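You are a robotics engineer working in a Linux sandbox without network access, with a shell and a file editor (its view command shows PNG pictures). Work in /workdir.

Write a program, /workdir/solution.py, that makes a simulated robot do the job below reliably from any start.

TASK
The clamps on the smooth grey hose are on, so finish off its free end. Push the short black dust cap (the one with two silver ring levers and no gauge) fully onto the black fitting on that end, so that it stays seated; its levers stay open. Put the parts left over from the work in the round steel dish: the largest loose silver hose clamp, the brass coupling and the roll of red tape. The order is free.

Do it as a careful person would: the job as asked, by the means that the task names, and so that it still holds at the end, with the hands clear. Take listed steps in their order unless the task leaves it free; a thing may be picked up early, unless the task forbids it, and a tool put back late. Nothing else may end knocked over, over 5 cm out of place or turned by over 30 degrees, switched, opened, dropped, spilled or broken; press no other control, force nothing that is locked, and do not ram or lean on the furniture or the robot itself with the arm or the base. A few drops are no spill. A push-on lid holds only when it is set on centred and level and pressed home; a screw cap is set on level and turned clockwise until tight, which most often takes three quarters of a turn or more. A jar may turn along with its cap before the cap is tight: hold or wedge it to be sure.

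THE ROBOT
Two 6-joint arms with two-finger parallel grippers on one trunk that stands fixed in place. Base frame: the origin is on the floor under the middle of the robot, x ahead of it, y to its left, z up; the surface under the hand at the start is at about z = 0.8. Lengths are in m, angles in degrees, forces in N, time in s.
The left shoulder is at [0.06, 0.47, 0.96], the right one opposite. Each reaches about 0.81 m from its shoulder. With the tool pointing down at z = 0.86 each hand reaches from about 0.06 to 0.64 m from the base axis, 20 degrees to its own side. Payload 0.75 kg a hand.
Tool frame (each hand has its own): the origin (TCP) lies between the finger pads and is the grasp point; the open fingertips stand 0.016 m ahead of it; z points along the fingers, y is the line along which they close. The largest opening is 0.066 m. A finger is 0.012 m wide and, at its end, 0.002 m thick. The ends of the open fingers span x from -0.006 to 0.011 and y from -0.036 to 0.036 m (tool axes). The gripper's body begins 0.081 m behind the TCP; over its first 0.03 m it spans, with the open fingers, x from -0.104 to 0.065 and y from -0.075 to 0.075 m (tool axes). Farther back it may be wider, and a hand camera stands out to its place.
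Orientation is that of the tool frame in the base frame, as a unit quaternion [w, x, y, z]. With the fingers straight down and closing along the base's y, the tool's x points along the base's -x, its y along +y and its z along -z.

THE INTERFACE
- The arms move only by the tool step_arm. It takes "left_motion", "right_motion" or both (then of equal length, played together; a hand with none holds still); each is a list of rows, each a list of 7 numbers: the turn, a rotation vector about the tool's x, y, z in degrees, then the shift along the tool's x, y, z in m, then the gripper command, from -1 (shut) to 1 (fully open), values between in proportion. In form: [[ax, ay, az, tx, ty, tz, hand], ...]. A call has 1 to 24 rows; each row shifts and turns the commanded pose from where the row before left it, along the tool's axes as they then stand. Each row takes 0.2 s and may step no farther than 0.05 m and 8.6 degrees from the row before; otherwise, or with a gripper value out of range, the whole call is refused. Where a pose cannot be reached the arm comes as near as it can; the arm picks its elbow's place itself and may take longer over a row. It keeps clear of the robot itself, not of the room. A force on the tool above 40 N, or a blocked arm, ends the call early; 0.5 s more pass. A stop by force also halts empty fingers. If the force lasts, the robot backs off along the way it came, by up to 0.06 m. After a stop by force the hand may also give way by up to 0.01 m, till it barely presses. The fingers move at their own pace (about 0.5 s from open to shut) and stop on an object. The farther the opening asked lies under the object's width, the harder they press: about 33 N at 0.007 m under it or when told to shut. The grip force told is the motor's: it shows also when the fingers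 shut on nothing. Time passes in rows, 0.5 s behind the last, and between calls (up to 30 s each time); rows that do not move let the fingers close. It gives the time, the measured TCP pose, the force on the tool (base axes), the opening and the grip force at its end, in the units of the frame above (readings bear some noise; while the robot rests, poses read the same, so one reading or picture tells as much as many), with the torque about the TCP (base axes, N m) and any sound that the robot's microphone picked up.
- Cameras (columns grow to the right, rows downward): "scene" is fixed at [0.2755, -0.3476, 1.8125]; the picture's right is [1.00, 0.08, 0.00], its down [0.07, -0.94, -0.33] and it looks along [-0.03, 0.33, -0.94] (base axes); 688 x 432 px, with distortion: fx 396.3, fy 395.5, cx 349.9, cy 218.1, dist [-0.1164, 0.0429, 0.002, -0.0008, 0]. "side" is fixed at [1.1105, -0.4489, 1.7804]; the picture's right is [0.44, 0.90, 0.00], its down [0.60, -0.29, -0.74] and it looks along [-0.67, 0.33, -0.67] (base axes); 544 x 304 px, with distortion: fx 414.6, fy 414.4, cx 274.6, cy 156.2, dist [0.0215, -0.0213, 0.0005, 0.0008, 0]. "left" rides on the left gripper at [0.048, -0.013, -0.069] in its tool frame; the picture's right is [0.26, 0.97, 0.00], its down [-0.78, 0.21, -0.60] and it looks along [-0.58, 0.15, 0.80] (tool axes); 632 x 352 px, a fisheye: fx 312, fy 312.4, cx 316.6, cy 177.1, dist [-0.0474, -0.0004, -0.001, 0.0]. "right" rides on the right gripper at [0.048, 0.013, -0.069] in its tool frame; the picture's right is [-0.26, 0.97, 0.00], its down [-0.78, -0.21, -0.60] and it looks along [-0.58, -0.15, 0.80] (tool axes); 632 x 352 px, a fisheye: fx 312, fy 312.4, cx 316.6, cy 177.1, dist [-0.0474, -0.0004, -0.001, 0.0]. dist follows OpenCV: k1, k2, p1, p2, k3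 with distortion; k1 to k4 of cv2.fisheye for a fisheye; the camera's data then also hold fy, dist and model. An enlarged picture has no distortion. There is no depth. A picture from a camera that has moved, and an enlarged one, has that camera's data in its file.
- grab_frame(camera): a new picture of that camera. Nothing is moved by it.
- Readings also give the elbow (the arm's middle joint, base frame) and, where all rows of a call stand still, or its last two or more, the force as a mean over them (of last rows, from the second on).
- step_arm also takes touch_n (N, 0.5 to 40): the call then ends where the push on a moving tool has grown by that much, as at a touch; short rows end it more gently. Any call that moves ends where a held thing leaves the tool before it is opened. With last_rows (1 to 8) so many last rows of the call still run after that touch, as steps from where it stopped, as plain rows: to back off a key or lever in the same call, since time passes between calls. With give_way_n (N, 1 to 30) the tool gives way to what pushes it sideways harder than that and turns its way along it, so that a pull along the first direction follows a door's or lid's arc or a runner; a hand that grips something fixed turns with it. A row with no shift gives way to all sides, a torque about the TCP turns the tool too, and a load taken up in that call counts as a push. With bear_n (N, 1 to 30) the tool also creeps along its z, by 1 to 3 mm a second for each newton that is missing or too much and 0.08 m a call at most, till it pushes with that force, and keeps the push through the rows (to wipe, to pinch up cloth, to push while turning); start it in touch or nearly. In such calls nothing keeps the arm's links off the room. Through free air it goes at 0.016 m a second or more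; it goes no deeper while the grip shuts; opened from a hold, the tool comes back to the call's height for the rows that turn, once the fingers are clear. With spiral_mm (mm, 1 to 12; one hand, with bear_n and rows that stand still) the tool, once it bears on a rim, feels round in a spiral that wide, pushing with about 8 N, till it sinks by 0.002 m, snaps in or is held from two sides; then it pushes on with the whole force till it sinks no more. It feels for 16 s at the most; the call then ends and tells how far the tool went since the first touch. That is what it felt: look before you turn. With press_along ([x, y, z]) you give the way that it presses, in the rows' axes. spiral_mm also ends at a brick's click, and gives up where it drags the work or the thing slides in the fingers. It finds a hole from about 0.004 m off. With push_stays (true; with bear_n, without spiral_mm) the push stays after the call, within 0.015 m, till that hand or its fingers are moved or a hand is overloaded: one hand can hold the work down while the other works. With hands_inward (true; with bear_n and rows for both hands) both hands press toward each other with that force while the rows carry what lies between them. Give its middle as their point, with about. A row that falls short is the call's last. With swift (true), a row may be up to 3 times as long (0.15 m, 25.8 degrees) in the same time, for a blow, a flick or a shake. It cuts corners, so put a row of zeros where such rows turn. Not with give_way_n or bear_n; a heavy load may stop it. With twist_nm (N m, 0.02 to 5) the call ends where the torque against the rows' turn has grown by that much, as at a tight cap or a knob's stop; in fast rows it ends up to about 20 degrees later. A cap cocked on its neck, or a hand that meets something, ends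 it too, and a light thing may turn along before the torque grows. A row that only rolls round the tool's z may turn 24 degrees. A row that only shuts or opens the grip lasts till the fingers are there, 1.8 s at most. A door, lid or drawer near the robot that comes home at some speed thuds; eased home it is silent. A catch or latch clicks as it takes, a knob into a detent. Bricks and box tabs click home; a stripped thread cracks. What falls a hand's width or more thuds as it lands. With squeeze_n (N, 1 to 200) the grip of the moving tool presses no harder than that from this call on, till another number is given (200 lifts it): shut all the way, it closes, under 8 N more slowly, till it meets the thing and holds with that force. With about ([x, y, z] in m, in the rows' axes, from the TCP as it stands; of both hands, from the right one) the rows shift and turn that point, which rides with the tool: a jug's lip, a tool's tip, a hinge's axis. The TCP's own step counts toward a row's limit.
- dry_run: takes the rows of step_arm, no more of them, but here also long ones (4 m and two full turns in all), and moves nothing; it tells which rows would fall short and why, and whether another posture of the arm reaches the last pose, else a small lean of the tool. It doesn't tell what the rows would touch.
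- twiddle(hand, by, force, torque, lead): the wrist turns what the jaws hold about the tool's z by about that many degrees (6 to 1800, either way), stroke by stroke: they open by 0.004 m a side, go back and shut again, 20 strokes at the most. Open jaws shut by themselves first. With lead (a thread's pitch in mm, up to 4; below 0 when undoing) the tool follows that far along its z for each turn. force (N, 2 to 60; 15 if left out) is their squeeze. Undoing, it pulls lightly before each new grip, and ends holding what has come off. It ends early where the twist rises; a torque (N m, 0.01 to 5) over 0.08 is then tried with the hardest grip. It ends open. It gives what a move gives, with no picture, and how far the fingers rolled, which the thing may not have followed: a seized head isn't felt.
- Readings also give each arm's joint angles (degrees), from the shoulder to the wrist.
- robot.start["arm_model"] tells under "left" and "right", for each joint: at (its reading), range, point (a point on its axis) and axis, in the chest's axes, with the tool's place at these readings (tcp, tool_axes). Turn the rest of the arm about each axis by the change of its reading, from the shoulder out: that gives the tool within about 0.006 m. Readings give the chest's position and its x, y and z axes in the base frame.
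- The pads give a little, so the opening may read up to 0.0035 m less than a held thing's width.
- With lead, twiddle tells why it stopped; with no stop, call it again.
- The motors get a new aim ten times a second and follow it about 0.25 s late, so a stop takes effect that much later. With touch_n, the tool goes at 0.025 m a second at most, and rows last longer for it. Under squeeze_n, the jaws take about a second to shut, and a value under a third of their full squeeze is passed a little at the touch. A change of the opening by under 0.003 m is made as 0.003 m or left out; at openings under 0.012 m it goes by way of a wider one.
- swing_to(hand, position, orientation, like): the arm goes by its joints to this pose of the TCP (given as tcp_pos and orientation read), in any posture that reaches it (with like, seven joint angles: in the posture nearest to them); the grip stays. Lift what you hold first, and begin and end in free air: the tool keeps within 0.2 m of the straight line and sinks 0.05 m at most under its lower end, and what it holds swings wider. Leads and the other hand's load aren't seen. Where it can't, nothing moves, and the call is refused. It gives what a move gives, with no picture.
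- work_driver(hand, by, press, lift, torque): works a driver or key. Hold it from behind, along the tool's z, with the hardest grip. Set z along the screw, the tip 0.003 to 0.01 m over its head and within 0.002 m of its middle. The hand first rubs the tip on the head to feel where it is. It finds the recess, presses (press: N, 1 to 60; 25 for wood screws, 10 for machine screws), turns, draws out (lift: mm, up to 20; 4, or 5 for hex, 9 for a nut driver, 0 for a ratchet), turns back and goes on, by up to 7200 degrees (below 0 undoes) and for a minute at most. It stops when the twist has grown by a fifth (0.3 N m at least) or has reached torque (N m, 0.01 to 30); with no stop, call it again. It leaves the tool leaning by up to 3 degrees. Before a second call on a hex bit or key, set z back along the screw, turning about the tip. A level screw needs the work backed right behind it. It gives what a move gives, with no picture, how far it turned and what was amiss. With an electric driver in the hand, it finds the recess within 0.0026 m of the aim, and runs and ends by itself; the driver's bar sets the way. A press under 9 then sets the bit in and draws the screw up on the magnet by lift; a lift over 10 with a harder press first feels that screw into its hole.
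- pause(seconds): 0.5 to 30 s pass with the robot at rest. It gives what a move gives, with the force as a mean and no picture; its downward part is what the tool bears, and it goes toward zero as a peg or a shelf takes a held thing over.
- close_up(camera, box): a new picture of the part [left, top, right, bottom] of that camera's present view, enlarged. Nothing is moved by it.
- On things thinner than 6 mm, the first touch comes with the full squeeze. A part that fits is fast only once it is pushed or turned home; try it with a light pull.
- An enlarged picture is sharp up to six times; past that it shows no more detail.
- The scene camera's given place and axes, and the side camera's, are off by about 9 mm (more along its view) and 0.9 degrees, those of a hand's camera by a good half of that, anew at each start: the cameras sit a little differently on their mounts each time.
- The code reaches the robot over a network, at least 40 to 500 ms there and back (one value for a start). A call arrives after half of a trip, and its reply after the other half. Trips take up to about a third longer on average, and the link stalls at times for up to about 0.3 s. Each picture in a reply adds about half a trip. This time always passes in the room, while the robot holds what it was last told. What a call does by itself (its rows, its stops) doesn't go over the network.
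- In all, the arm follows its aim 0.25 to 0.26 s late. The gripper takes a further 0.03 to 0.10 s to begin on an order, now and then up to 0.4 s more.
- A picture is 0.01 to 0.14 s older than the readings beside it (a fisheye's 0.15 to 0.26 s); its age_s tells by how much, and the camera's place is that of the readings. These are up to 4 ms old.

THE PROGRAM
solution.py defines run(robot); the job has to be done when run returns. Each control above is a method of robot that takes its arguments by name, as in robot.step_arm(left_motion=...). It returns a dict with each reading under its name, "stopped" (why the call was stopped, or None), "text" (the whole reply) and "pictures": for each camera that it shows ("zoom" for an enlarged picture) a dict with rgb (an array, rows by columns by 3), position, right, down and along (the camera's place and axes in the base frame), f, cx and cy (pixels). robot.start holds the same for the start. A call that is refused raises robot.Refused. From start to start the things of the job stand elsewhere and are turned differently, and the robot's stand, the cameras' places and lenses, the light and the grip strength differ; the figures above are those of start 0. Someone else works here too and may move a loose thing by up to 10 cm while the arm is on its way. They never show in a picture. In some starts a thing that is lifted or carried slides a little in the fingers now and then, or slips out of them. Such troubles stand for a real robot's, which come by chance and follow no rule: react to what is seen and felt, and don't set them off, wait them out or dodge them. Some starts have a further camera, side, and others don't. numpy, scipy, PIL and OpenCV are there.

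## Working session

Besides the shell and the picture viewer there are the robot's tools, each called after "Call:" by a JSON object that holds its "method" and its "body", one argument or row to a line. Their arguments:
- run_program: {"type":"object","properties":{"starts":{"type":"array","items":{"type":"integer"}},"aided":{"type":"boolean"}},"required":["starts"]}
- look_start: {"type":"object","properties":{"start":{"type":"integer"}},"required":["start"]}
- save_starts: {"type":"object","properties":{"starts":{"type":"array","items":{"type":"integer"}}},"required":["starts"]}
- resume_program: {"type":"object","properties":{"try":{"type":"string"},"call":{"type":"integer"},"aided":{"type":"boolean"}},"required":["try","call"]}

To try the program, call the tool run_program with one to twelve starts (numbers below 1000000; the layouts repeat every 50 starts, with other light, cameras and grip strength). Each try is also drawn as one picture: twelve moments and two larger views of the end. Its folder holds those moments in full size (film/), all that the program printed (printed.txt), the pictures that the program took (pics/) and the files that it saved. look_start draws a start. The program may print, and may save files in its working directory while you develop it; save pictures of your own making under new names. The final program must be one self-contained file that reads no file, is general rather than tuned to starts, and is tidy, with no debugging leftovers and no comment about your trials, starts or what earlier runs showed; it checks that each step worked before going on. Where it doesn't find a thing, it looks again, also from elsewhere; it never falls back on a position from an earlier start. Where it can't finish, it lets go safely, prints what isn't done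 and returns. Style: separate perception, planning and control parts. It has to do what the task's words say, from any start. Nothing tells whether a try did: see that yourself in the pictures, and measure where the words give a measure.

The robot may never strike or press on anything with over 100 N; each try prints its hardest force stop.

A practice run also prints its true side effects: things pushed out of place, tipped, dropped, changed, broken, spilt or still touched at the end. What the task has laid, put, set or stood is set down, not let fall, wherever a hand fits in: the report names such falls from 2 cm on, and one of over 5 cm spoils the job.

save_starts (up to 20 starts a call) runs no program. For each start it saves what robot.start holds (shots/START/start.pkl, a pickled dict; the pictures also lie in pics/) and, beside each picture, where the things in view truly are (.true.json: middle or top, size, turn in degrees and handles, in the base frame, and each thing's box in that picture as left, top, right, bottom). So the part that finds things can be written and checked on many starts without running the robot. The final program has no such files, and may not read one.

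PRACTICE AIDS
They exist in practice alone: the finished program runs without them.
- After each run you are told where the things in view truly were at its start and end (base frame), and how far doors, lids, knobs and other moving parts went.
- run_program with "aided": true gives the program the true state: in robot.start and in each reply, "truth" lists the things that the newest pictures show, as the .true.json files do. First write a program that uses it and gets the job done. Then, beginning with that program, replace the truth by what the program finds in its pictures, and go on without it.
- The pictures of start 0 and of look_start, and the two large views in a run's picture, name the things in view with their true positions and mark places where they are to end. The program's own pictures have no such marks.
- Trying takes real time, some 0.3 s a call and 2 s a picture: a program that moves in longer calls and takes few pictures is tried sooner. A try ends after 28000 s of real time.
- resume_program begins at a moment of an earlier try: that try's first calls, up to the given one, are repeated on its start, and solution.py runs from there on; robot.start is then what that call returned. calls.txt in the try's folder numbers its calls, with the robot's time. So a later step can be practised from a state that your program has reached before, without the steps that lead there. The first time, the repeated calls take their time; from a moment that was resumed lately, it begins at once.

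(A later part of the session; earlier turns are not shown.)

```bash
cd /workdir && cat src/10_geometry.py src/20_fit.py src/30_models.py
```

```text
import re
from contextlib import suppress
from copy import copy
from dataclasses import dataclass
from functools import partial
from itertools import product
from typing import Callable

import cv2
import numpy as np
from scipy.spatial.transform import Rotation

# ---------------------------------------------------------------------------
# Geometry
# ---------------------------------------------------------------------------

MM = 0.001
UP = np.array([0.0, 0.0, 1.0])


def mm(*lengths):
    return np.array(lengths, float) * MM


def unit(v):
    v = np.asarray(v, float)
    return v / np.maximum(np.linalg.norm(v, axis=-1, keepdims=True), 1e-12)


def heading(degrees):
    """The level unit vector with this bearing."""
    a = np.radians(degrees)
    return np.array([np.cos(a), np.sin(a), 0.0])


def bearing(v):
    return float(np.degrees(np.arctan2(v[1], v[0])))


def wrap(degrees, period=360.0):
    return (degrees + period / 2) % period - period / 2


def angle_between(a, b):
    return float(np.degrees(np.arccos(np.clip(unit(a) @ unit(b), -1, 1))))


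def turn(axis, degrees):
    return Rotation.from_rotvec(unit(axis) * np.radians(degrees)).as_matrix()


def turn_onto(a, b):
    """The least rotation that takes direction a to direction b."""
    return turn(np.cross(a, b), angle_between(a, b))


class Pose:
    """A rigid motion; pose @ pose chains them and pose(points) applies one."""

    def __init__(self, p=(0, 0, 0), R=None):
        self.p = np.array(p, float)
        self.R = np.eye(3) if R is None else np.array(R, float)

    def __matmul__(self, other):
        return Pose(self.p + self.R @ other.p, self.R @ other.R)

    def __call__(self, points):
        return np.asarray(points, float) @ self.R.T + self.p

    @staticmethod
    def from_vector(v):
        return Pose(v[:3], Rotation.from_rotvec(v[3:6]).as_matrix())

    def vector(self):
        return np.r_[self.p, Rotation.from_matrix(self.R).as_rotvec()]

    def inv(self):
        return Pose(-self.R.T @ self.p, self.R.T)

    def shifted(self, by):
        return Pose(self.p + by, self.R)

    def turned(self, R, about=None):
        about = self.p if about is None else about
        return Pose(about + R @ (self.p - about), R @ self.R)

    def gap_to(self, other):
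        """Distance and angle in degrees to another pose."""
        angle = Rotation.from_matrix(self.R.T @ other.R).magnitude()
        return float(np.linalg.norm(other.p - self.p)), float(np.degrees(angle))

    def toward(self, other, share):
        rotvec = Rotation.from_matrix(self.R.T @ other.R).as_rotvec()
        return Pose(self.p + share * (other.p - self.p),
                    self.R @ Rotation.from_rotvec(share * rotvec).as_matrix())


def frame(p, x, z=UP):
    """The pose at p with this x axis and its z axis as near to z as can be."""
    x = unit(x)
    y = unit(np.cross(z, x))
    return Pose(p, np.column_stack([x, y, np.cross(x, y)]))


def hand_pose(p, camera_side, pitch=0.0, roll=0.0):
    """Fingers down, the camera's side on that bearing; pitch leans the hand to that side, roll about it."""
    x = heading(camera_side)
    return frame(p, x, -UP).turned(turn(x, roll) @ turn(np.cross(UP, x), pitch))


def ball(middle, radius):
    """Points on the surface of a sphere."""
    return middle + radius * unit([d for d in np.ndindex(3, 3, 3) if d != (1, 1, 1)] - np.ones(3))


def apart(a, b):
    """The level distance between points."""
    return np.linalg.norm((np.asarray(a) - b)[..., :2], axis=-1)


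class View:
    """A picture with its lens and the camera's pose (x right, y down, z ahead)."""

    def __init__(self, picture):
        self.rgb = np.asarray(picture["rgb"])
        self.height, self.width = self.rgb.shape[:2]
        axes = np.column_stack([picture["right"], picture["down"], picture["along"]])
        self.pose = Pose(picture["position"], Rotation.from_matrix(axes).as_matrix())
        self.f = np.array([picture["f"], picture.get("fy", picture["f"])], float)
        self.c = np.array([picture["cx"], picture["cy"]], float)
        self.model = picture.get("model") if picture.get("dist") is not None else None
        self.dist = np.array(picture["dist"], float) if self.model else None

    def project(self, points):
        """Pixels of points; those behind the camera come out far off the picture."""
        q = (np.asarray(points, float) - self.pose.p) @ self.pose.R
        ahead = q[..., 2:] > 1e-3
        xy = q[..., :2] / np.where(ahead, q[..., 2:], 1.0)
        r2 = np.sum(xy * xy, -1, keepdims=True)
        if self.model == "fisheye":
            r = np.sqrt(r2) + 1e-9
            t = np.arctan(r)
            xy = xy * t * np.polyval(np.r_[self.dist[3::-1], 1.0], t * t) / r
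        elif self.model:
            k1, k2, p1, p2, k3 = self.dist
            x, y = xy[..., :1], xy[..., 1:]
            xy = xy * (1 + r2 * (k1 + r2 * (k2 + r2 * k3))) + np.concatenate(
                [2 * p1 * x * y + p2 * (r2 + 2 * x * x), p1 * (r2 + 2 * y * y) + 2 * p2 * x * y], -1)
            ahead = ahead & (r2 < 2.0)
        return np.where(ahead, xy * self.f + self.c, -1e4)

    def rays(self, pixels):
        pixels = np.asarray(pixels, float)
        xy = ((pixels - self.c) / self.f).reshape(-1, 1, 2)
        if self.model == "fisheye":
            xy = cv2.fisheye.undistortPoints(xy, np.eye(3), self.dist[:4])
        elif self.model:
            xy = cv2.undistortPoints(xy, np.eye(3), self.dist)
        xy = xy.reshape(pixels.shape)
        return unit(np.concatenate([xy, np.ones_like(xy[..., :1])], -1)) @ self.pose.R.T

    def on_level(self, pixels, z):
        rays = self.rays(pixels)
        return self.pose.p + rays * (z - self.pose.p[2]) / rays[..., 2:]

    def shows(self, pixels, margin=2):
        u, v = pixels[..., 0], pixels[..., 1]
        return (u >= margin) & (v >= margin) & (u < self.width - 1 - margin) & (v < self.height - 1 - margin)


def sample(image, pixels):
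    """Bilinear samples of an image at an array of pixels with two leading axes."""
    pixels = np.asarray(pixels, np.float32)
    return cv2.remap(image, pixels[..., 0], pixels[..., 1], cv2.INTER_LINEAR)


# ---------------------------------------------------------------------------
# Perception: fitting solid models to the edges in a picture
# ---------------------------------------------------------------------------

EDGE_STEP = 0.7 * MM


def spaced(a, b):
    count = max(1, int(round(np.linalg.norm(b - a) / EDGE_STEP)))
    return a + (b - a) * ((np.arange(count) + 0.5) / count)[:, None]


class Lathe:
    """A turned solid about x. Its profile runs anticlockwise through (x, radius[, crease weight]), in mm."""

    CELL = 0.1 * MM
    MARCH = np.r_[0.5, 1, np.arange(2, 20, 1.5), np.arange(20, 70, 3)] * MM

    def __init__(self, profile, pose=Pose(), weight=1.0):
        self.pose, self.weight = pose, weight
        self.corners = np.array([p[:2] for p in profile], float) * MM
        self.creases = [p[2] if len(p) > 2 else 0.0 for p in profile]
        run = np.roll(self.corners, -1, 0) - self.corners
        self.normals = unit(np.column_stack([run[:, 1], -run[:, 0]]))
        self.low = np.array([self.corners[:, 0].min() - 2 * self.CELL, 0.0])
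        cells = np.round((self.corners - self.low) / self.CELL).astype(np.int32)
        self.section = np.zeros(cells.max(0)[::-1] + 3, np.uint8)
        cv2.fillPoly(self.section, [cells], 1)
        self.section = cv2.erode(self.section, np.ones((3, 3), np.uint8)) > 0

    def curves(self, eye):
        """Yields (name, points, tangents, weight) of outlines and creases as seen from the eye."""
        off_axis, toward = np.hypot(eye[1], eye[2]), np.arctan2(eye[2], eye[1])
        for i, (x, r) in enumerate(self.corners):
            before, after = self.normals[i - 1], self.normals[i]
            if r > 0:
                phi = np.linspace(0, 2 * np.pi, max(12, int(2 * np.pi * r / EDGE_STEP)), endpoint=False)
                look = np.array([np.full_like(phi, eye[0] - x), off_axis * np.cos(phi - toward) - r])
                front_a, front_b = before @ look > 0, after @ look > 0
                convex = before[0] * after[1] - before[1] * after[0] > 0
                weight = np.where(front_a & front_b, self.creases[i], (front_a != front_b) * convex)
                keep, c, s = weight > 0, np.cos(phi), np.sin(phi)
                yield ((i, 0), np.column_stack([np.full_like(phi, x), r * c, r * s])[keep],
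                       np.column_stack([0 * c, -s, c])[keep], weight[keep])
            if after[1] > 0.05:
                cosine = (r - after[0] * (eye[0] - x) / after[1]) / max(off_axis, 1e-9)
                x2, r2 = self.corners[(i + 1) % len(self.corners)]
                for side in (1, -1) if abs(cosine) < 1 else ():
                    phi = toward + side * np.arccos(cosine)
                    a, b = (np.array([u, v * np.cos(phi), v * np.sin(phi)]) for u, v in ((x, r), (x2, r2)))
                    points = spaced(a, b)
                    yield (i, side), points, np.tile(unit(b - a), (len(points), 1)), np.ones(len(points))

    def hides(self, points, eye):
        steps = points[:, None] + unit(eye - points)[:, None] * self.MARCH[:, None]
        column = np.round((steps[..., 0] - self.low[0]) / self.CELL).astype(int)
        row = np.round(np.hypot(steps[..., 1], steps[..., 2]) / self.CELL).astype(int)
        rows, columns = self.section.shape
        return self.section[np.minimum(row, rows - 1), np.clip(column, 0, columns - 1)].any(1)


class Prism:
    """A convex solid between two like polygons (mm); without ends, the edges of the first give no outline."""

    def __init__(self, first, second, pose=Pose(), weight=1.0, crease=0.0, ends=True):
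        self.pose, self.weight, self.crease = pose, weight, crease
        n = len(first)
        self.corners = np.array([*first, *second], float) * MM
        faces = [[i, (i + 1) % n, (i + 1) % n + n, i + n] for i in range(n)] + [range(n), range(n, 2 * n)]
        self.middles = np.array([self.corners[list(face)].mean(0) for face in faces])
        normals = np.array([np.linalg.svd(self.corners[list(face)] - middle)[2][2]
                            for face, middle in zip(faces, self.middles)])
        self.normals = normals * np.sign(np.sum(normals * (self.middles - self.corners.mean(0)), 1))[:, None]
        self.edges = [(i, i + n, (i - 1) % n, i) for i in range(n)]
        self.edges += [(i + n, (i + 1) % n + n, i, n + 1) for i in range(n)]
        self.edges += [(i, (i + 1) % n, i, n) for i in range(n) if ends]

    def curves(self, eye):
        front = np.sum(self.normals * (eye - self.middles), 1) > 0
        for i, (a, b, face_a, face_b) in enumerate(self.edges):
            weight = self.crease if front[face_a] and front[face_b] else float(front[face_a] != front[face_b])
            if weight:
                points = spaced(self.corners[a], self.corners[b])
                tangents = np.tile(unit(self.corners[b] - self.corners[a]), (len(points), 1))
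                yield (i, 0), points, tangents, np.full(len(points), weight)

    def hides(self, points, eye, margin=-0.15 * MM):
        limits = np.sum(self.normals * self.middles, 1) + margin
        height, rate = points @ self.normals.T - limits, (eye - points) @ self.normals.T
        crossing = -height / np.where(np.abs(rate) < 1e-12, 1e-12, rate)
        enter = np.where(rate < 0, crossing, 0.0).max(1)
        leave = np.where(rate >= 0, crossing, 1.0).min(1)
        return np.maximum(enter, 0.0) < leave


class Marks:
    """Straight edges (mm) that hide nothing."""

    def __init__(self, lines, pose=Pose(), weight=1.0):
        self.pose, self.weight = pose, weight
        self.lines = np.array(lines, float) * MM

    def curves(self, eye):
        for i, (a, b) in enumerate(self.lines):
            points = spaced(a, b)
            yield (i, 0), points, np.tile(unit(b - a), (len(points), 1)), np.ones(len(points))

    def hides(self, points, eye):
        return np.zeros(len(points), bool)


def block(low, high, pose=Pose(), **options):
    corners = [(low[0], low[1]), (high[0], low[1]), (high[0], high[1]), (low[0], high[1])]
    return Prism([(*c, low[2]) for c in corners], [(*c, high[2]) for c in corners], pose, **options)


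def disc(x0, x1, radius, pose=Pose(), crease=0.0, weight=1.0):
    return Lathe([(x1, 0), (x1, radius, crease), (x0, radius, crease), (x0, 0)], pose, weight)


def placed(parts, pose):
    """The parts of a model that stands at this pose in another frame."""
    parts = [copy(part) for part in parts]
    for part in parts:
        part.pose = pose @ part.pose
    return parts


def upright_at(x, y, z=0.0):
    """The pose that stands a lathe's axis along z, at a place given in mm."""
    return frame(mm(x, y, z), UP, (1, 0, 0))


class Outline:
    """The edge points of a model at a pose that a view should show, in the model's frame."""

    def __init__(self, parts, pose, view, others=()):
        eye = pose.inv()(view.pose.p)
        self.names, chunks = [], []
        for k, part in enumerate(parts):
            for name, points, tangents, weight in part.curves(part.pose.inv()(eye)) if part.weight else ():
                chunks.append(np.column_stack([part.pose(points), tangents @ part.pose.R.T, weight * part.weight,
                                               np.full(len(points), len(self.names))]))
                self.names.append((k, *name))
        table = np.concatenate(chunks)
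        table = table[view.shows(view.project(pose(table[:, :3])), 4)]
        for part, where in [(part, pose) for part in parts] + list(others):
            inward = (where @ part.pose).inv()
            table = table[~part.hides((inward @ pose)(table[:, :3]), inward(view.pose.p))]
        self.points, self.tangents = table[:, :3], table[:, 3:6]
        self.weights, self.curve = table[:, 6], table[:, 7].astype(int)

    def in_picture(self, pose, view):
        """The pixels of the points, and the unit normals of the edges there."""
        pixels = view.project(pose(self.points))
        along = unit(view.project(pose(self.points + 0.1 * MM * self.tangents)) - pixels)
        return pixels, np.column_stack([-along[:, 1], along[:, 0]])


class EdgeImage:
    """Gradients of a view at several scales, in units of the picture's usual contrast."""

    def __init__(self, view, plane):
        self.view, self.plane, self.cache = view, plane, {}

    def gradient(self, sigma):
        sigma = 2 ** (round(2 * np.log2(max(sigma, 1.0))) / 2)
        if sigma not in self.cache:
            smooth = cv2.GaussianBlur(self.plane, (0, 0), sigma)
            g = np.dstack([cv2.Sobel(smooth, cv2.CV_32F, 1, 0), cv2.Sobel(smooth, cv2.CV_32F, 0, 1)])
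            self.cache[sigma] = g / max(float(np.median(np.linalg.norm(g, axis=2))), 1e-3)
        return self.cache[sigma]

    def direction_field(self, sigma, blur):
        """Thinned edges as doubled-angle vectors, spread by the blur."""
        g = self.gradient(sigma)
        size = np.linalg.norm(g, axis=2) + 1e-6
        grid = np.dstack(np.meshgrid(np.arange(size.shape[1]), np.arange(size.shape[0])))
        step = g / size[..., None]
        crest = (size >= sample(size, grid + step)) & (size > sample(size, grid - step))
        strength = crest * size ** 2 / (size ** 2 + 6.0)
        c, s = step[..., 0], step[..., 1]
        field = np.dstack([strength * (c * c - s * s), strength * 2 * c * s]).astype(np.float32)
        return cv2.GaussianBlur(field, (0, 0), blur) * np.float32(2.5 * blur)

    def match(self, outline, pose, reach):
        """For each outline point: its pixel and normal, the pixels to the likeliest edge, and that edge's worth."""
        pixels, normals = outline.in_picture(pose, self.view)
        scale = self.scale(pose(outline.points.mean(0)))
        span = max(reach * scale, 2.0)
        offsets = np.linspace(-span, span, 2 * int(min(np.ceil(span * 1.5), 24)) + 1)
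        g = sample(self.gradient(max(0.1 * MM * scale, span / 14)),
                   pixels[:, None] + offsets[:, None] * normals[:, None])
        across = np.einsum("nkc,nc->nk", g, normals)
        aslant = np.abs(g[..., 0] * normals[:, 1:] - g[..., 1] * normals[:, :1])
        total, count = np.stack([across, aslant]), np.ones((len(pixels), 1))
        pooled = total.copy()
        for k in (1, 2):
            near = ((outline.curve[k:] == outline.curve[:-k])
                    & (np.linalg.norm(outline.points[k:] - outline.points[:-k], axis=1) < 3 * EDGE_STEP))[:, None]
            pooled[:, k:] += total[:, :-k] * near
            pooled[:, :-k] += total[:, k:] * near
            count[k:] += near
            count[:-k] += near
        across, aslant = np.abs(pooled[0]) / count, pooled[1] / count
        worth = np.maximum(across - aslant, 0) / (across + 1.5)
        worth[:, 1:-1] *= (across[:, 1:-1] >= across[:, :-2]) & (across[:, 1:-1] > across[:, 2:])
        best = 1 + np.argmax((worth * np.exp(-(offsets / span) ** 2))[:, 1:-1], 1)
        rows = np.arange(len(best))
        a, b, c = (across[rows, best + k] for k in (-1, 0, 1))
        fraction = np.clip(0.5 * (a - c) / np.minimum(a - 2 * b + c, -1e-6), -0.5, 0.5)
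        return pixels, normals, offsets[best] + fraction * (offsets[1] - offsets[0]), worth[rows, best]

    def scale(self, point):
        """Pixels per metre at a point."""
        return self.view.f[0] / np.linalg.norm(point - self.view.pose.p)


class Fitter:
    """Finds the pose of a model in a picture, near a guess with the given spreads (mm, degrees; model axes)."""

    def __init__(self, parts, image, guess, spreads, others=()):
        self.parts, self.image, self.guess, self.others = parts, image, guess, others
        self.spreads = np.r_[np.array(spreads[:3]) * MM, np.radians(spreads[3:])]

    def outline(self, pose):
        return Outline(self.parts, pose, self.image.view, self.others)

    def stray(self, pose):
        return (self.guess.inv() @ pose).vector() / self.spreads

    def refine(self, pose, reaches):
        """Pulls the pose onto edges within shrinking reaches (mm); gives it with the share of edges met."""
        view, score = self.image.view, 0.0
        for reach in reaches:
            outline = self.outline(pose)
            if len(outline.points) < 20:
                return pose, 0.0
            scale = self.image.scale(pose(outline.points.mean(0)))
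            for _ in range(3):
                pixels, normals, offsets, worth = self.image.match(outline, pose, reach * MM)
                nudged = [pose @ Pose.from_vector(1e-5 * axis) for axis in np.eye(6)]
                rates = np.column_stack([np.sum((view.project(p(outline.points)) - pixels) * normals, 1)
                                         for p in nudged]) / 1e-5
                noise, step = max(0.3 * reach * MM * scale, 0.6), np.zeros(6)
                for _ in range(4):
                    weights = worth * outline.weights / (1 + ((offsets - rates @ step) / noise) ** 2) ** 2
                    weighted = rates.T * weights / (4 * noise ** 2)
                    step = np.linalg.solve(weighted @ rates + np.diag(self.spreads ** -2.0),
                                           weighted @ offsets - self.stray(pose) / self.spreads)
                pose = pose @ Pose.from_vector(step)
            met = worth * np.exp(-((offsets - rates @ step) / max(0.25 * MM * scale, 1.0)) ** 2)
            score = float(met @ outline.weights / outline.weights.sum())
        return pose, score

    def rough(self, count, blur):
        """The likeliest poses of a sweep over the spreads, judged by blurred edges (mm)."""
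        view, rng = self.image.view, np.random.default_rng(0)
        outline = self.outline(self.guess)
        if len(outline.points) < 20:
            return []
        middle = self.guess(outline.points.mean(0))
        scale, sight = self.image.scale(middle), unit(middle - view.pose.p)
        field = self.image.direction_field(0.25 * blur * MM * scale, max(blur * MM * scale, 1.0))
        reach = 2.5 * self.spreads[:3].max() * scale
        steps = np.linspace(-reach, reach, 2 * int(min(reach / (blur * MM * scale), 20) + 1) + 1)
        shifts = np.stack(np.meshgrid(steps, steps), -1).reshape(-1, 2)
        across = view.rays(view.project(middle) + shifts) * np.linalg.norm(middle - view.pose.p)
        moves = view.pose.p + across - middle
        penalty = 0.004 * np.sum((moves @ self.guess.R / self.spreads[:3]) ** 2, 1)
        depth_spread = np.linalg.norm(sight @ self.guess.R * self.spreads[:3])
        few = slice(None, None, max(1, len(outline.points) // 220))
        found = []
        for trial in range(60):
            jitter = rng.normal(size=4) * (trial > 0)
            pose = (self.guess @ Pose.from_vector(np.r_[0, 0, 0, jitter[1:] * self.spreads[3:]])).shifted(
                sight * jitter[0] * depth_spread)
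            pixels, normals = (a[few] for a in outline.in_picture(pose, view))
            c, s = normals.T
            doubled = np.column_stack([c * c - s * s, 2 * c * s]) * outline.weights[few, None]
            scores = np.einsum("snc,nc->s", sample(field, shifts[:, None] + pixels), doubled)
            scores = scores / outline.weights[few].sum() - penalty
            best = int(np.argmax(scores))
            found.append((scores[best], pose.shifted(moves[best])))
        return [pose for _, pose in sorted(found, key=lambda f: -f[0])[:count]]

    def solve(self, count=6, blur=1.0):
        """The best pose and its score."""
        starts = [self.guess] + self.rough(count, blur)
        results = [self.refine(pose, (2.5 * blur, 1.3 * blur, 0.7)) for pose in starts]
        pose, _ = max(results, key=lambda r: r[1] - 0.002 * np.sum(self.stray(r[0]) ** 2))
        return self.refine(pose, (0.7, 0.45))


# ---------------------------------------------------------------------------
# Perception: the shapes of the things (mm)
# ---------------------------------------------------------------------------

def cap_model():
    """Origin in the middle of the mouth, x out of it, the open levers along y."""
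    parts = [Lathe([(0, 13.45, 0.6), (0, 17.5), (-0.2, 17.85, 0.5), (-0.5, 18), (-34, 18), (-36, 17.1, 0.5),
                    (-37, 14.9), (-37, 0), (-27.3, 0), (-27.3, 12.3), (-1.85, 12.3)]),
             block((-48, -1.2, -8.4), (-37, 1.2, 8.4), weight=0.7)]
    bar = [(-1.55, -3.5), (-1, -4.1), (1, -4.1), (1.55, -3.5), (1.55, 3.5), (1, 4.1), (-1, 4.1), (-1.55, 3.5)]
    wire = [(0.65 * np.cos(a), 8 + 0.65 * np.sin(a)) for a in np.radians(np.arange(0, 360, 60))]
    for side in (Pose(), Pose(R=turn((1, 0, 0), 180))):
        parts += [block((-17.4, 16.6, 5.3), (-4.5, 25.1, 7.6), side, weight=0.7),
                  block((-17.4, 16.6, -7.6), (-4.5, 25.1, -5.3), side, weight=0.7),
                  disc(-8.7, 8.7, 1.0, side @ upright_at(-11, 20.55), crease=1.0, weight=2.0),
                  disc(-4.6, 4.6, 4.95, side @ upright_at(-14.15, 23.3), crease=0.3),
                  Prism([(0, *p) for p in bar], [(39.1, *p) for p in bar],
                        side @ frame(mm(-6.8, 21.3, 0), heading(50.1)), ends=False),
                  Lathe(wire, side @ upright_at(22.9, 44.7), weight=0.6)]
    return parts


def fitting_model():
    """Origin at the plug's tip, x out of it; with the two clamps and the hose's end."""
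    parts = [Lathe([(0, 8.1, 0.7), (0, 10.8, 0.5), (-3, 12.05), (-8.45, 12.05, 0.7), (-10.4, 10.1), (-12.4, 9.1),
                    (-14.4, 9.1), (-16.4, 10.1), (-18.4, 12.05, 0.6), (-25.9, 12.05, 0.4), (-27, 14.3),
                    (-29.7, 15.45), (-30.8, 15.45), (-33.5, 14.3), (-34.7, 11.5), (-34.7, 11.2), (-68, 11.2),
                    (-68, 0), (-20, 0), (-20, 8.1)]),
             Lathe([(-35.3, 11.2), (-35.3, 11.95, 1.0), (-46.6, 11.95, 1.0), (-46.6, 11.2)], weight=1.3),
             Lathe([(-50.7, 9), (-50.7, 13.6, 1.0), (-61.8, 13.6, 1.0), (-61.8, 9)], Pose(mm(0, 1.65, -0.5)))]
    for roll, x, y in ((-14, -56.3, 19.5), (-105, -41, 17.2)):
        screw = Pose(R=turn((1, 0, 0), roll)) @ upright_at(x, y)
        parts += [disc(8.2, 13.8, 4.5, screw, crease=0.5, weight=0.7), disc(-6.7, 8.2, 4.4, screw, weight=0.5)]
    return parts


def tape_model():
    """Like the other loose things, it has its origin on the bench under its middle."""
    return [Lathe([(19, 17.1, 1.0), (19, 20.2, 1.0), (19, 31, 0.8), (0, 31), (0, 17.1)], upright_at(0, 0))]


def coupling_model():
    """The hull of its two nuts, along x."""
    hexagon = [(15.5 * np.cos(a), 13.5 + 15.9 * np.sin(a)) for a in np.radians(np.arange(0, 360, 60))]
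    return [Prism([(-25.5, *p) for p in hexagon], [(25.5, *p) for p in hexagon])]


def clamp_model():
    """The screw lies on the side of x."""
    screw = frame(mm(24, 0, 5.5), (0, 1, 0))
    return [Lathe([(11, 19.2, 1.0), (11, 20, 1.0), (0, 20), (0, 19.2)], upright_at(0, 0)),
            disc(-8, 8, 4.6, screw, crease=0.5), disc(12, 18, 4.3, screw, crease=0.5)]


def dish_model():
    return [Lathe([(42, 73.5), (42, 75), (0, 66), (0, 0), (11, 0), (11, 63.5, 1.0)], upright_at(0, 0))]


def fingers_model(opening):
    """Both fingers, in the tool frame."""
    parts = []
    for s in (1, -1):
        at = Pose((0, s * opening / 2, 0))
        root = [(-23.4, s * 5.4, -42), (18.7, s * 5.4, -42), (18.7, s * 26.8, -42), (-23.4, s * 26.8, -42)]
        tip = [(-3.2, 0, 17), (6.8, 0, 17), (6.8, s * 2, 17), (-3.2, s * 2, 17)]
        window = [((0.8, s * 1.6, -1), (x, s * 5, -38)) for x in (-12, 8.3)]
        parts += [Prism(root, tip, at, crease=0.3, ends=False), Marks(window, at),
                  disc(5.4, 28, 12, at @ frame(mm(20, 0, -59), (0, s, 0)), weight=0),
                  block((-28, s * 5.6, -70), (20, s * 28, -42), at, weight=0)]
    return parts
```

```bash
cd /workdir && cat src/35_survey.py src/38_kinds.py src/45_linkage.py src/46_plan.py
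```

```text
# ---------------------------------------------------------------------------
# Perception: finding things on the bench
# ---------------------------------------------------------------------------

BENCH = 0.8
EDGE_NORMALS = range(0, 180, 30)


def round_kernel(radius):
    return cv2.getStructuringElement(cv2.MORPH_ELLIPSE, (2 * radius + 1, 2 * radius + 1))


def ramp(values, low, high):
    return np.clip((values - low) / (high - low), 0, 1).astype(np.float32)


def colour_planes(rgb, seen):
    """How red, golden, blue and light each pixel is beside the picture's usual colour."""
    r, g, b = np.moveaxis(np.log(cv2.GaussianBlur(rgb.astype(np.float32), (0, 0), 0.7) + 12), -1, 0)
    red, yellow, light = ((p - np.median(p[seen])) * seen for p in (r - g, g - b, (r + g + b) / 3))
    return {"red": ramp(red, 0.25, 0.45), "blue": ramp(-yellow - red, 0.05, 0.14), "light": light,
            "gold": ramp(yellow + 0.5 * red, 0.13, 0.27) * ramp(yellow - 0.5 * red, 0.0, 0.08)}


def grey_plane(view):
    return np.sqrt(view.rgb.astype(np.float32).mean(2) + 4)


def brass_plane(view):
    """The hull of the largest golden patch."""
    gold = colour_planes(view.rgb, view.rgb.max(2) > 0)["gold"] > 0.9
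    gold = cv2.morphologyEx(gold.astype(np.uint8), cv2.MORPH_OPEN, round_kernel(3))
    patches = cv2.findContours(cv2.morphologyEx(gold, cv2.MORPH_CLOSE, round_kernel(9)),
                               cv2.RETR_EXTERNAL, cv2.CHAIN_APPROX_SIMPLE)[0]
    plane = np.zeros(gold.shape, np.float32)
    if patches:
        cv2.fillConvexPoly(plane, cv2.convexHull(max(patches, key=cv2.contourArea)), 1.0)
    return plane


class TopView:
    """Part of the bench as from straight above, a pixel to the millimetre: rows run along x, columns along y."""

    LEVEL = BENCH + 0.016

    def __init__(self, view, low, high, hidden=()):
        self.eye = view.pose.p
        grid = np.meshgrid(np.arange(low[0], high[0], MM), np.arange(low[1], high[1], MM), [self.LEVEL], indexing="ij")
        self.places = np.concatenate(grid, -1)
        pixels = view.project(self.places)
        clear = np.ones(view.rgb.shape[:2], np.uint8)
        for points in hidden:
            cv2.fillConvexPoly(clear, cv2.convexHull(np.round(view.project(points)).astype(np.int32)), 0)
        self.rgb = sample(view.rgb, pixels)
        self.seen = view.shows(pixels) & (sample(clear, pixels) > 0) & (self.rgb.max(2) > 0)
        self.planes = planes = colour_planes(self.rgb, self.seen if self.seen.any() else ~self.seen)
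        light = planes["light"]
        gleam = np.minimum(cv2.morphologyEx(light, cv2.MORPH_TOPHAT, round_kernel(6)), light + 0.2)
        planes.update(gleam=ramp(gleam, 0.25, 0.6), pale=ramp(light, 0.15, 0.45), bright=ramp(light, 0.4, 0.8))
        planes["near gleam"] = cv2.dilate(planes["gleam"], round_kernel(1))
        planes["gold"] = cv2.morphologyEx(planes["gold"], cv2.MORPH_CLOSE, round_kernel(7))
        inner = cv2.erode(np.uint8(self.seen), round_kernel(3))
        slope = np.dstack(np.gradient(cv2.GaussianBlur(light, (0, 0), 1.0))) * inner[..., None]
        for normal in EDGE_NORMALS:
            across, along = np.moveaxis(np.abs(slope @ turn(UP, normal)[:2, :2]), -1, 0)
            planes[f"edge {normal}"] = cv2.dilate(ramp(across - 1.5 * along, 0.02, 0.07), round_kernel(3))

    def find(self, pattern, allowed):
        """The pose at which the pattern matches best among the allowed places, and how well."""
        best, barred = (-np.inf, None, None), ~allowed(self.places)
        for yaw, kernels in pattern.kernels.items():
            scores = sum(cv2.filter2D(self.planes[name], -1, kernel, borderType=cv2.BORDER_CONSTANT)
                         for name, kernel in kernels.items())
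            scores = cv2.GaussianBlur(scores, (0, 0), 0.8) - 2 * barred
            if scores.max() > best[0]:
                best = (float(scores.max()), np.unravel_index(scores.argmax(), scores.shape), yaw)
        score, cell, yaw = best
        ray = self.places[cell] - self.eye
        x, y, _ = self.eye + ray * (BENCH + pattern.level - self.eye[2]) / ray[2]
        return frame((x, y, BENCH), heading(yaw)), score


class Pattern:
    """A thing's looks from above: (plane, weight, strokes) each; a stroke is (x0, y0, x1, y1, near, far) in mm
    and covers what lies between those distances from the line."""

    def __init__(self, level, yaws, *regions):
        self.level, self.regions = level * MM, regions
        self.radius = int(max(max(map(abs, s[:4])) + s[5] for *_, strokes in regions for s in strokes)) + 8
        self.kernels = {yaw: self.drawn(yaw) for yaw in yaws}

    def drawn(self, yaw):
        span = np.arange(-self.radius, self.radius + 1.0)
        grid = np.dstack(np.meshgrid(span, span, indexing="ij")) @ turn(UP, yaw)[:2, :2]
        kernels = {}
        for name, weight, strokes in self.regions:
            covered = np.zeros(grid.shape[:2], bool)
            for x0, y0, x1, y1, near, far in strokes:
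                line, offset = np.array([x1 - x0, y1 - y0]), grid - (x0, y0)
                share = np.clip(offset @ line / max(line @ line, 1e-9), 0, 1)
                distance = np.linalg.norm(offset - share[..., None] * line, axis=2)
                covered |= (distance >= near) & (distance <= far)
            kernels[name] = kernels.get(name, 0) + np.float32(covered * weight / covered.sum())
        return kernels


def ring(near, far, x=0.0, y=0.0):
    return x, y, x, y, near, far


TAPE_LOOKS = Pattern(17, [0], ("red", 1, [ring(22, 29)]), ("red", -1, [ring(0, 12)]), ("red", -1, [ring(38, 45)]))
COUPLING_LOOKS = Pattern(14, range(0, 180, 10),
                         ("gold", 1, [(-20, y, 20, y, 0, 5) for y in (-7, 0, 7)]),
                         ("gold", -1, [(-14, 0, 14, 0, 20, 28)]))
CLAMP_LOOKS = Pattern(11, range(0, 360, 15),
                      ("near gleam", 0.8, [ring(19, 20.2)]), ("pale", 0.2, [(24, -6, 24, 15, 0, 3)]),
                      ("pale", -0.6, [ring(0, 15)]), ("gleam", -0.6, [ring(24, 29)]), ("red", -1, [ring(22, 29)]))
DISH_LOOKS = Pattern(42, [0], ("pale", 0.25, [ring(0, 70)]), ("pale", -0.25, [ring(86, 94)]),
                     *[(f"edge {normal}", 0.125, [ring(0, 1.5, *77 * heading(normal + half + offset)[:2])
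                                                  for half in (0, 180) for offset in range(-14, 15, 2)])
                       for normal in EDGE_NORMALS])
CAP_LOOKS = Pattern(20, range(0, 360, 6),
                    ("near gleam", 0.55, [(-4, s * 24.5, 17, s * 50, 0, 1) for s in (1, -1)]),
                    ("near gleam", 0.3, [ring(7.4, 8.6, 22.9, s * 44.7) for s in (1, -1)]),
                    ("near gleam", 0.15, [ring(0, 3, -14, s * 23.5) for s in (1, -1)]),
                    ("gleam", -0.7, [(-25, 0, 20, 0, 0, 14)] + [(-14, s * 34, 3, s * 54, 0, 4) for s in (1, -1)]))
FITTING_LOOKS = Pattern(26, range(0, 360, 8),
                        ("bright", 0.55, [(-41, -5, -41, 5, 0, 4), (-56, -6, -56, 6, 0, 4)]),
                        ("blue", 0.45, [(-76, 0, -90, 0, 0, 7)]),
                        ("pale", -0.5, [(-22, 0, -5, 0, 0, 9)]),
                        ("pale", -0.5, [(-85, s * 28, -10, s * 28, 0, 3) for s in (1, -1)]))


@dataclass(eq=False)
class Kind:
    """A thing of the job. Its footprint lists upright cylinders (x, y, radius, top), in mm."""

    name: str
    parts: list
    looks: Pattern
    footprint: list
    least_match: float
    least_fit: float
    rest: Pose = Pose()
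    plane: Callable = grey_plane
    yaw_spread: float = 1.0

    def cylinders(self, pose):
        table = np.array(self.footprint) * MM
        foot = pose.p[2] - self.rest.p[2]
        return np.column_stack([pose(table[:, :3] * (1, 1, 0))[:, :2], table[:, 2], foot + table[:, 3]])


TAPE = Kind("red tape", tape_model(), TAPE_LOOKS, [(0, 0, 31, 19)], 0.6, 0.35)
COUPLING = Kind("brass coupling", coupling_model(), COUPLING_LOOKS, [(x, 0, 17, 27) for x in (-13, 0, 13)], 0.6, 0.1,
                plane=brass_plane, yaw_spread=7)
CLAMP = Kind("wide clamp", clamp_model(), CLAMP_LOOKS, [(0, 0, 21, 11), (24, -3, 6, 11), (24, 13, 6, 11)], 0.55, 0.33,
             yaw_spread=10)
DISH = Kind("dish", dish_model(), DISH_LOOKS, [(0, 0, 75, 42)], 0.56, 0.3)
CAP = Kind("dust cap", cap_model(), CAP_LOOKS,
           [(-12, 0, 27, 36), (-32, 0, 19, 36)] + [(x, s * y, r, 23) for s in (1, -1)
                                                   for x, y, r in ((3, 33, 9), (21, 46, 11))],
           0.62, 0.28, rest=Pose(mm(0, 0, 18)), yaw_spread=5)
FITTING = Kind("hose fitting", fitting_model(), FITTING_LOOKS, [(-15, 0, 18, 35), (-50, 0, 26, 45), (-100, 0, 30, 60)],
               0.7, 0.3, rest=frame(mm(0, 0, 21), (1, 0, 0.09)), yaw_spread=6)
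LEFTOVERS = (COUPLING, CLAMP, TAPE)
KINDS = (DISH, FITTING, CAP, *LEFTOVERS)


# ---------------------------------------------------------------------------
# Planning: how an arm's joints carry its hand
# ---------------------------------------------------------------------------

class Linkage:
    """The six turning joints of an arm; angles in degrees."""

    TURNING = [0, 1, 3, 4, 5, 6]
    STIFFNESS = np.array([2.6, 2.5, 3.0, 1.8, 1.8, 0.26])  # N m a degree

    def __init__(self, model, chest):
        self.rest = np.array(model["at"])[self.TURNING]
        self.limits = np.array(model["range"])[self.TURNING]
        self.points = chest(model["point"])[self.TURNING]
        self.axes = unit(np.array(model["axis"])[self.TURNING]) @ chest.R.T
        self.tool = chest @ Pose(model["tcp"], Rotation.from_matrix(np.transpose(model["tool_axes"])).as_matrix())

    def forward(self, joints):
        """The tool's pose and its Jacobian."""
        link, axes, points = Pose(), [], []
        for point, axis, angle in zip(self.points, self.axes, joints - self.rest):
            axes.append(link.R @ axis)
            points.append(link(point))
            link = link @ Pose().turned(turn(axis, angle), point)
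        tool = link @ self.tool
        return tool, np.column_stack([np.cross(axes, tool.p - points), axes]).T

    def inverse(self, goal, joints):
        for _ in range(20):
            tool, jacobian = self.forward(joints)
            error = np.r_[goal.p - tool.p, Rotation.from_matrix(goal.R @ tool.R.T).as_rotvec()]
            joints = joints + np.degrees(np.linalg.solve(jacobian.T @ jacobian + 1e-6 * np.eye(6), jacobian.T @ error))
        return joints

    def strain(self, joints, pose, aim):
        """How far each joint's aim lies beyond its reading."""
        return self.inverse(self.forward(joints)[0] @ pose.inv() @ aim, joints) - joints

    def strained(self, joints, pose, strain):
        """The aim that strains the joints so."""
        return pose @ self.forward(joints)[0].inv() @ self.forward(joints + strain)[0]

    def strain_for(self, joints, force, lever):
        """The strain that bears a force at a point which lies by the lever from the TCP."""
        return self.forward(joints)[1].T @ np.r_[force, np.cross(lever, force)] / self.STIFFNESS


# ---------------------------------------------------------------------------
# Planning: holds, and places to set things down
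# ---------------------------------------------------------------------------

REACH = 0.572  # from shoulder to wrist, with something to spare
DISH_FLOOR = 0.0135
SLOTS = {COUPLING: mm(20, 28, 0), CLAMP: mm(22, -30, 0), TAPE: mm(-27, 0, 0)}  # from the dish's middle


def wrist(hand):
    return hand((0, 0, -0.2))


def stretch(arm, hand):
    return float(np.linalg.norm(wrist(hand) - arm.shoulder))


def lean(hand):
    return angle_between(hand.R[:, 2], -UP)


def homeward(arm, point):
    """The bearing from a point to the arm's shoulder."""
    return bearing(arm.shoulder - point) % 360


def twist(arm, hand):
    """How far the camera's side is turned away from the shoulder."""
    return wrap(bearing(turn_onto(hand.R[:, 2], -UP) @ hand.R[:, 0]) - homeward(arm, wrist(hand)))


def effort(arm, hand):
    """How awkward a pose is for the arm; infinite beyond its reach."""
    far, turned = stretch(arm, hand), abs(twist(arm, hand))
    return np.inf if far > REACH or turned > 135 else turned / 60 + max(far - 0.55, 0) / 0.015


def within_reach(arm, hand):
    """The pose, drawn toward the shoulder as far as the arm needs it."""
    return hand.shifted(heading(homeward(arm, wrist(hand))) * max(stretch(arm, hand) - REACH - 0.01, 0) * 1.05)


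def backed(hand, distance):
    return hand @ Pose((0, 0, -distance))


def swing(arm, start, goal, share):
    """A pose between two others, turning the way round that the wrist can go."""
    sides = [homeward(arm, wrist(hand)) + twist(arm, hand) for hand in (start, goal)]
    upright = hand_pose(start.p + share * (goal.p - start.p), sides[0] + share * (sides[1] - sides[0]))
    return upright.turned(turn_onto(-UP, start.R[:, 2] + share * (goal.R[:, 2] - start.R[:, 2])))


def parked(arm):
    return hand_pose((0.29, 0.5 * arm.side, 1.03), 180)


def lookout(arm, point, back=0.05, height=0.14):
    """A pose from which the hand's camera sees a place on the bench."""
    side = homeward(arm, point)
    p = np.r_[point[:2], BENCH + height] + back * heading(side)
    poses = [hand_pose(p, side, pitch) for pitch in range(0, 25, 4)]
    return within_reach(arm, next((hand for hand in poses if stretch(arm, hand) < REACH), poses[-1]))


def hand_points(opening):
    """The hand's outermost points, in the tool frame."""
    half = opening / 2 / MM
    fingers = [(x, half + 2 + 0.42 * (17 - z), z) for z in (17, 8, -2, -12, -22, -32, -42)
               for x in (-3.2 - 0.34 * (17 - z), 1.8, 6.8 + 0.2 * (17 - z))]
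    body = [(64, 30, -56), (64, 0, -56), (28, 75, -81), (-28, 75, -81), (-111, 30, -96)]
    return np.array([(x, s * y, z) for x, y, z in fingers + body for s in (1, -1)]) * MM


def footprints(places):
    """The upright cylinders (x, y, radius, top) that cover things at their poses."""
    return np.concatenate([np.zeros((0, 4))] + [kind.cylinders(pose) for kind, pose in places.items()])


def clearance(points, cylinders):
    """How far a set of points keeps from upright cylinders; sets may be stacked."""
    if not len(cylinders):
        return np.ones(points.shape[:-2])
    beside = apart(points[..., None, :2], cylinders[:, :2]) - cylinders[:, 2]
    return np.maximum(beside, points[..., 2:] - cylinders[:, 3]).min((-1, -2))


def footprint_gap(own, cylinders):
    """How far a footprint keeps from upright cylinders; footprints may be stacked."""
    if not len(cylinders):
        return np.ones(own.shape[:-2])
    return (apart(own[..., None, :2], cylinders[:, :2]) - own[..., 2:3] - cylinders[:, 2]).min((-1, -2))


@dataclass
class Grip:
    """Hand poses in a thing's frame; the opening to come with, and the widths that a good hold reads."""

    holds: list
    opening: float
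    widths: tuple


def bench_grip(places, opening, widths, gap, rolls=(0,)):
    """Holds at these (point, camera side), with the finger tips a gap above the bench; in mm."""
    tips = np.array([(x, y, 17) for x in (-3.2, 6.8) for y in (-opening / 2, opening / 2)]) * MM
    holds = []
    for (point, side), pitch, roll in product(places, range(-24, 25, 8), rolls):
        hand = hand_pose(mm(*point), side, pitch, roll)
        holds.append(hand @ Pose((-1.8 * MM, 0, (gap * MM - hand(tips)[:, 2].min()) / hand.R[2, 2])))
    return Grip(holds, opening * MM, mm(*widths))


def cap_grip(leans):
    """Holds on the closed end, behind the levers, at these (camera side, pitch)."""
    holds = [Pose(R=turn((1, 0, 0), roll)) @ hand_pose(mm(-33, 0, 6 + abs(roll) / 8), side, pitch)
             for side, pitch in leans for roll in (0, 8, -8)]
    return Grip(holds, 0.056, mm(31, 41))


GRIPS = {
    TAPE: bench_grip([(24 * heading(side + s * 90) + 12 * UP, side) for side in range(0, 360, 20) for s in (1, -1)],
                     34, (9, 23), 4),
    COUPLING: bench_grip([((0, 0, 13.5), side) for side in (0, 180)], 50, (19, 38), 3, (0, 10, -10)),
    CLAMP: bench_grip([((0, 0, 6), side + offset) for side in (0, 180) for offset in range(-20, 41, 10)],
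                      58, (32, 48), 1.5),
    CAP: cap_grip(product((0, 180), range(-24, 25, 8))),
}
HANDOVER_GRIP = cap_grip([(0, 18), (0, 25)])


def hold_cost(arm, hand, opening, obstacles):
    """How poor a hold is, by the arm's effort, the hand's lean and the room round it; infinite where it won't do."""
    cost = effort(arm, hand) + lean(hand) / 10
    room = clearance(hand(hand_points(opening)), obstacles) if np.isfinite(cost) else 1.0
    return cost + max(0.012 - room, 0) / 0.0015 if room > -0.003 else np.inf


def plan_holds(arm, grip, pose, obstacles):
    """Those of a grip's holds that this arm can take on a thing at this pose, the best first."""
    costs = [hold_cost(arm, pose @ hold, grip.opening, obstacles) for hold in grip.holds]
    return [grip.holds[i] for i in np.argsort(costs) if np.isfinite(costs[i])]


def resting(kind, held, tilt):
    """The hand that sets a held thing on the level at the origin, with the thing tilted by this rotation."""
    pose = Pose(R=tilt) @ kind.rest
    dip = max(r * MM * np.hypot(*tilt[2, :2]) - tilt[2, :2] @ mm(x, y) for x, y, r, _ in kind.footprint)
    return (pose @ held.inv()).shifted(dip * UP)


def plan_drop(arm, load, dish, contents):
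    """The hand pose that sets a leftover on the dish's floor near its slot, clear of the wall and the contents."""
    level = load.held.inv()
    tilt = turn(np.cross(level.R[:, 2], -UP), max(lean(level) - 10, 0))
    present = footprints(contents)
    reserved = footprints({**contents, TAPE: Pose(SLOTS[TAPE])} if TAPE not in (load.kind, *contents) else contents)
    spots = np.array([(x, y, 0) for x, y in product(np.arange(-42, 43, 2), repeat=2) if np.hypot(x, y) < 43]) * MM
    best, least = None, np.inf
    for yaw in range(0, 360, 10):
        hand = Pose((0, 0, BENCH + DISH_FLOOR), turn(UP, yaw)) @ resting(load.kind, load.held, tilt)
        own = load.kind.cylinders(hand @ load.held) + np.c_[spots, spots[:, 2]][:, None]
        points = hand(hand_points(load.width + 0.008)) + spots[:, None]
        height = points[..., 2] - BENCH
        wall = np.maximum(0.059 + 0.34 * height - apart(points, np.zeros(3)), height - 0.044).min(1)
        rim = (0.063 - apart(own[..., :2], np.zeros(2)) - own[..., 2]).min(1)
        wants = ((wall, 9, 2.0), (rim, 4, 1.5), (clearance(points, present), 4, 1.5), (footprint_gap(own, reserved), 5, 1))
        costs = sum(weight * np.maximum(wanted - room / MM, 0) for room, wanted, weight in wants)
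        costs += apart(spots + (hand @ load.held).p, SLOTS[load.kind]) / 0.004
        goal = hand.shifted(dish.p - BENCH * UP + spots[costs.argmin()])
        if costs.min() + effort(arm, goal) < least:
            best, least = goal, costs.min() + effort(arm, goal)
    return best


def free_spots(bench, obstacles):
    """Places clear of the obstacles on the stretch of bench that these footprints span, and how good they are."""
    rims = np.concatenate([ball(np.array([x, y, 0]), radius) for x, y, radius, _ in bench])
    hull = cv2.convexHull(np.float32(rims[:, :2]))
    grid = product(*(np.arange(low, high, 0.012) for low, high in zip(rims.min(0), rims.max(0)[:2])))
    spots = np.array([(x, y, BENCH) for x, y in grid])
    inside = np.array([cv2.pointPolygonTest(hull, (x, y), True) for x, y, _ in spots])
    room = clearance(spots[:, None], obstacles)
    free = (inside > 0.015) & (room > 0.035)
    return spots[free], (np.minimum(room, 0.06) + 2 * np.minimum(inside, 0.035))[free]


def plan_relay(giver, taker, kind, pose, grip, bench, obstacles):
    """The giver's hold on a thing, and the pose to set it down in so that the taker can get it with its grip."""
    own, (spots, merit) = GRIPS[kind], free_spots(bench, obstacles)
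    merit -= np.maximum(np.maximum(apart(spots, giver.shoulder), apart(spots, taker.shoulder)), 0.55)
    holds = plan_holds(giver, own, pose, obstacles)
    for spot in spots[np.argsort(-merit)[:80]]:
        places = [Pose(spot, turn(UP, homeward(giver, spot) - homeward(giver, pose.p) + bearing(pose.R[:, 0]) + yaw))
                  @ kind.rest for yaw in (0, 30, -30, 60, -60, 90, -90)]
        places = [there for there in places if footprint_gap(kind.cylinders(there), obstacles) > 0.012]
        options = [(hold_cost(giver, there @ hold, own.opening, obstacles) + 4 * rank / len(holds), hold, there)
                   for there in places for rank, hold in enumerate(holds)]
        for cost, hold, there in sorted(options, key=lambda option: option[0])[:5]:
            beyond = there.shifted(-0.015 * heading(homeward(taker, spot)))
            if cost < 10 and plan_holds(taker, grip, beyond, obstacles):
                return hold, there
    return None


# ---------------------------------------------------------------------------
# Planning: the cap and the hose
# ---------------------------------------------------------------------------

SEAT_DEPTH = 0.023
MEETING = frame((0.38, -0.10, 0.94), heading(-62) - 0.15 * UP)
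HOSE_HOLD = hand_pose(mm(-44, 0, 10), 180, -10, -12)
HOSE_GRIP = Grip([HOSE_HOLD], 0.055, mm(19, 25))


def end_on(cap):
    """The hold from behind on the cap's closed end, one finger above it and one below."""
    axis = cap.R[:, 0]
    return frame(cap(mm(-31, 0, 0)), np.cross(UP, axis), axis)


def facing(plug, gap):
    """The cap's pose with its mouth this far before the plug's tip."""
    return frame(plug((gap, 0, 0)), -plug.R[:, 0])


def laying_flat(arm, goal):
    """Poses by which the hand comes from pointing down to pointing outward, within the arm's own plane."""
    out = heading(bearing(goal.p - arm.shoulder))
    upright = hand_pose(arm.shoulder + 0.40 * out + 0.04 * UP, bearing(out) + 90)
    return upright, Pose(arm.shoulder + 0.53 * out + 0.02 * UP, turn(np.cross(out, UP), 82) @ upright.R)


def plan_draw(pusher, hand, plug):
    """Hand poses that lift the hose's end and bend it round, as little as lets the pushing arm seat the cap."""
    side = bearing(plug.R[:, 0]) + 180
    for length in np.arange(0.085, 0.151, 0.005):
        way = length * heading(side + 136 + 150 * max(length - 0.115, 0))
        stages = ((0.05, 0.035, 0, 3, -12), (0.52, 0.04, -10, 15, -5), (1, 0.04, -20, 28, 0), (1, 0.04, -20, 17, 0))
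        path = [hand_pose(hand.p + share * way + lift * UP, side + yaw, pitch, roll)
                for share, lift, yaw, pitch, roll in stages]
        lifted = path[-1] @ hand_pose(HOSE_HOLD.p, 180, -6).inv()
        if stretch(pusher, end_on(facing(lifted, -SEAT_DEPTH))) < REACH:
            break
    return path
```

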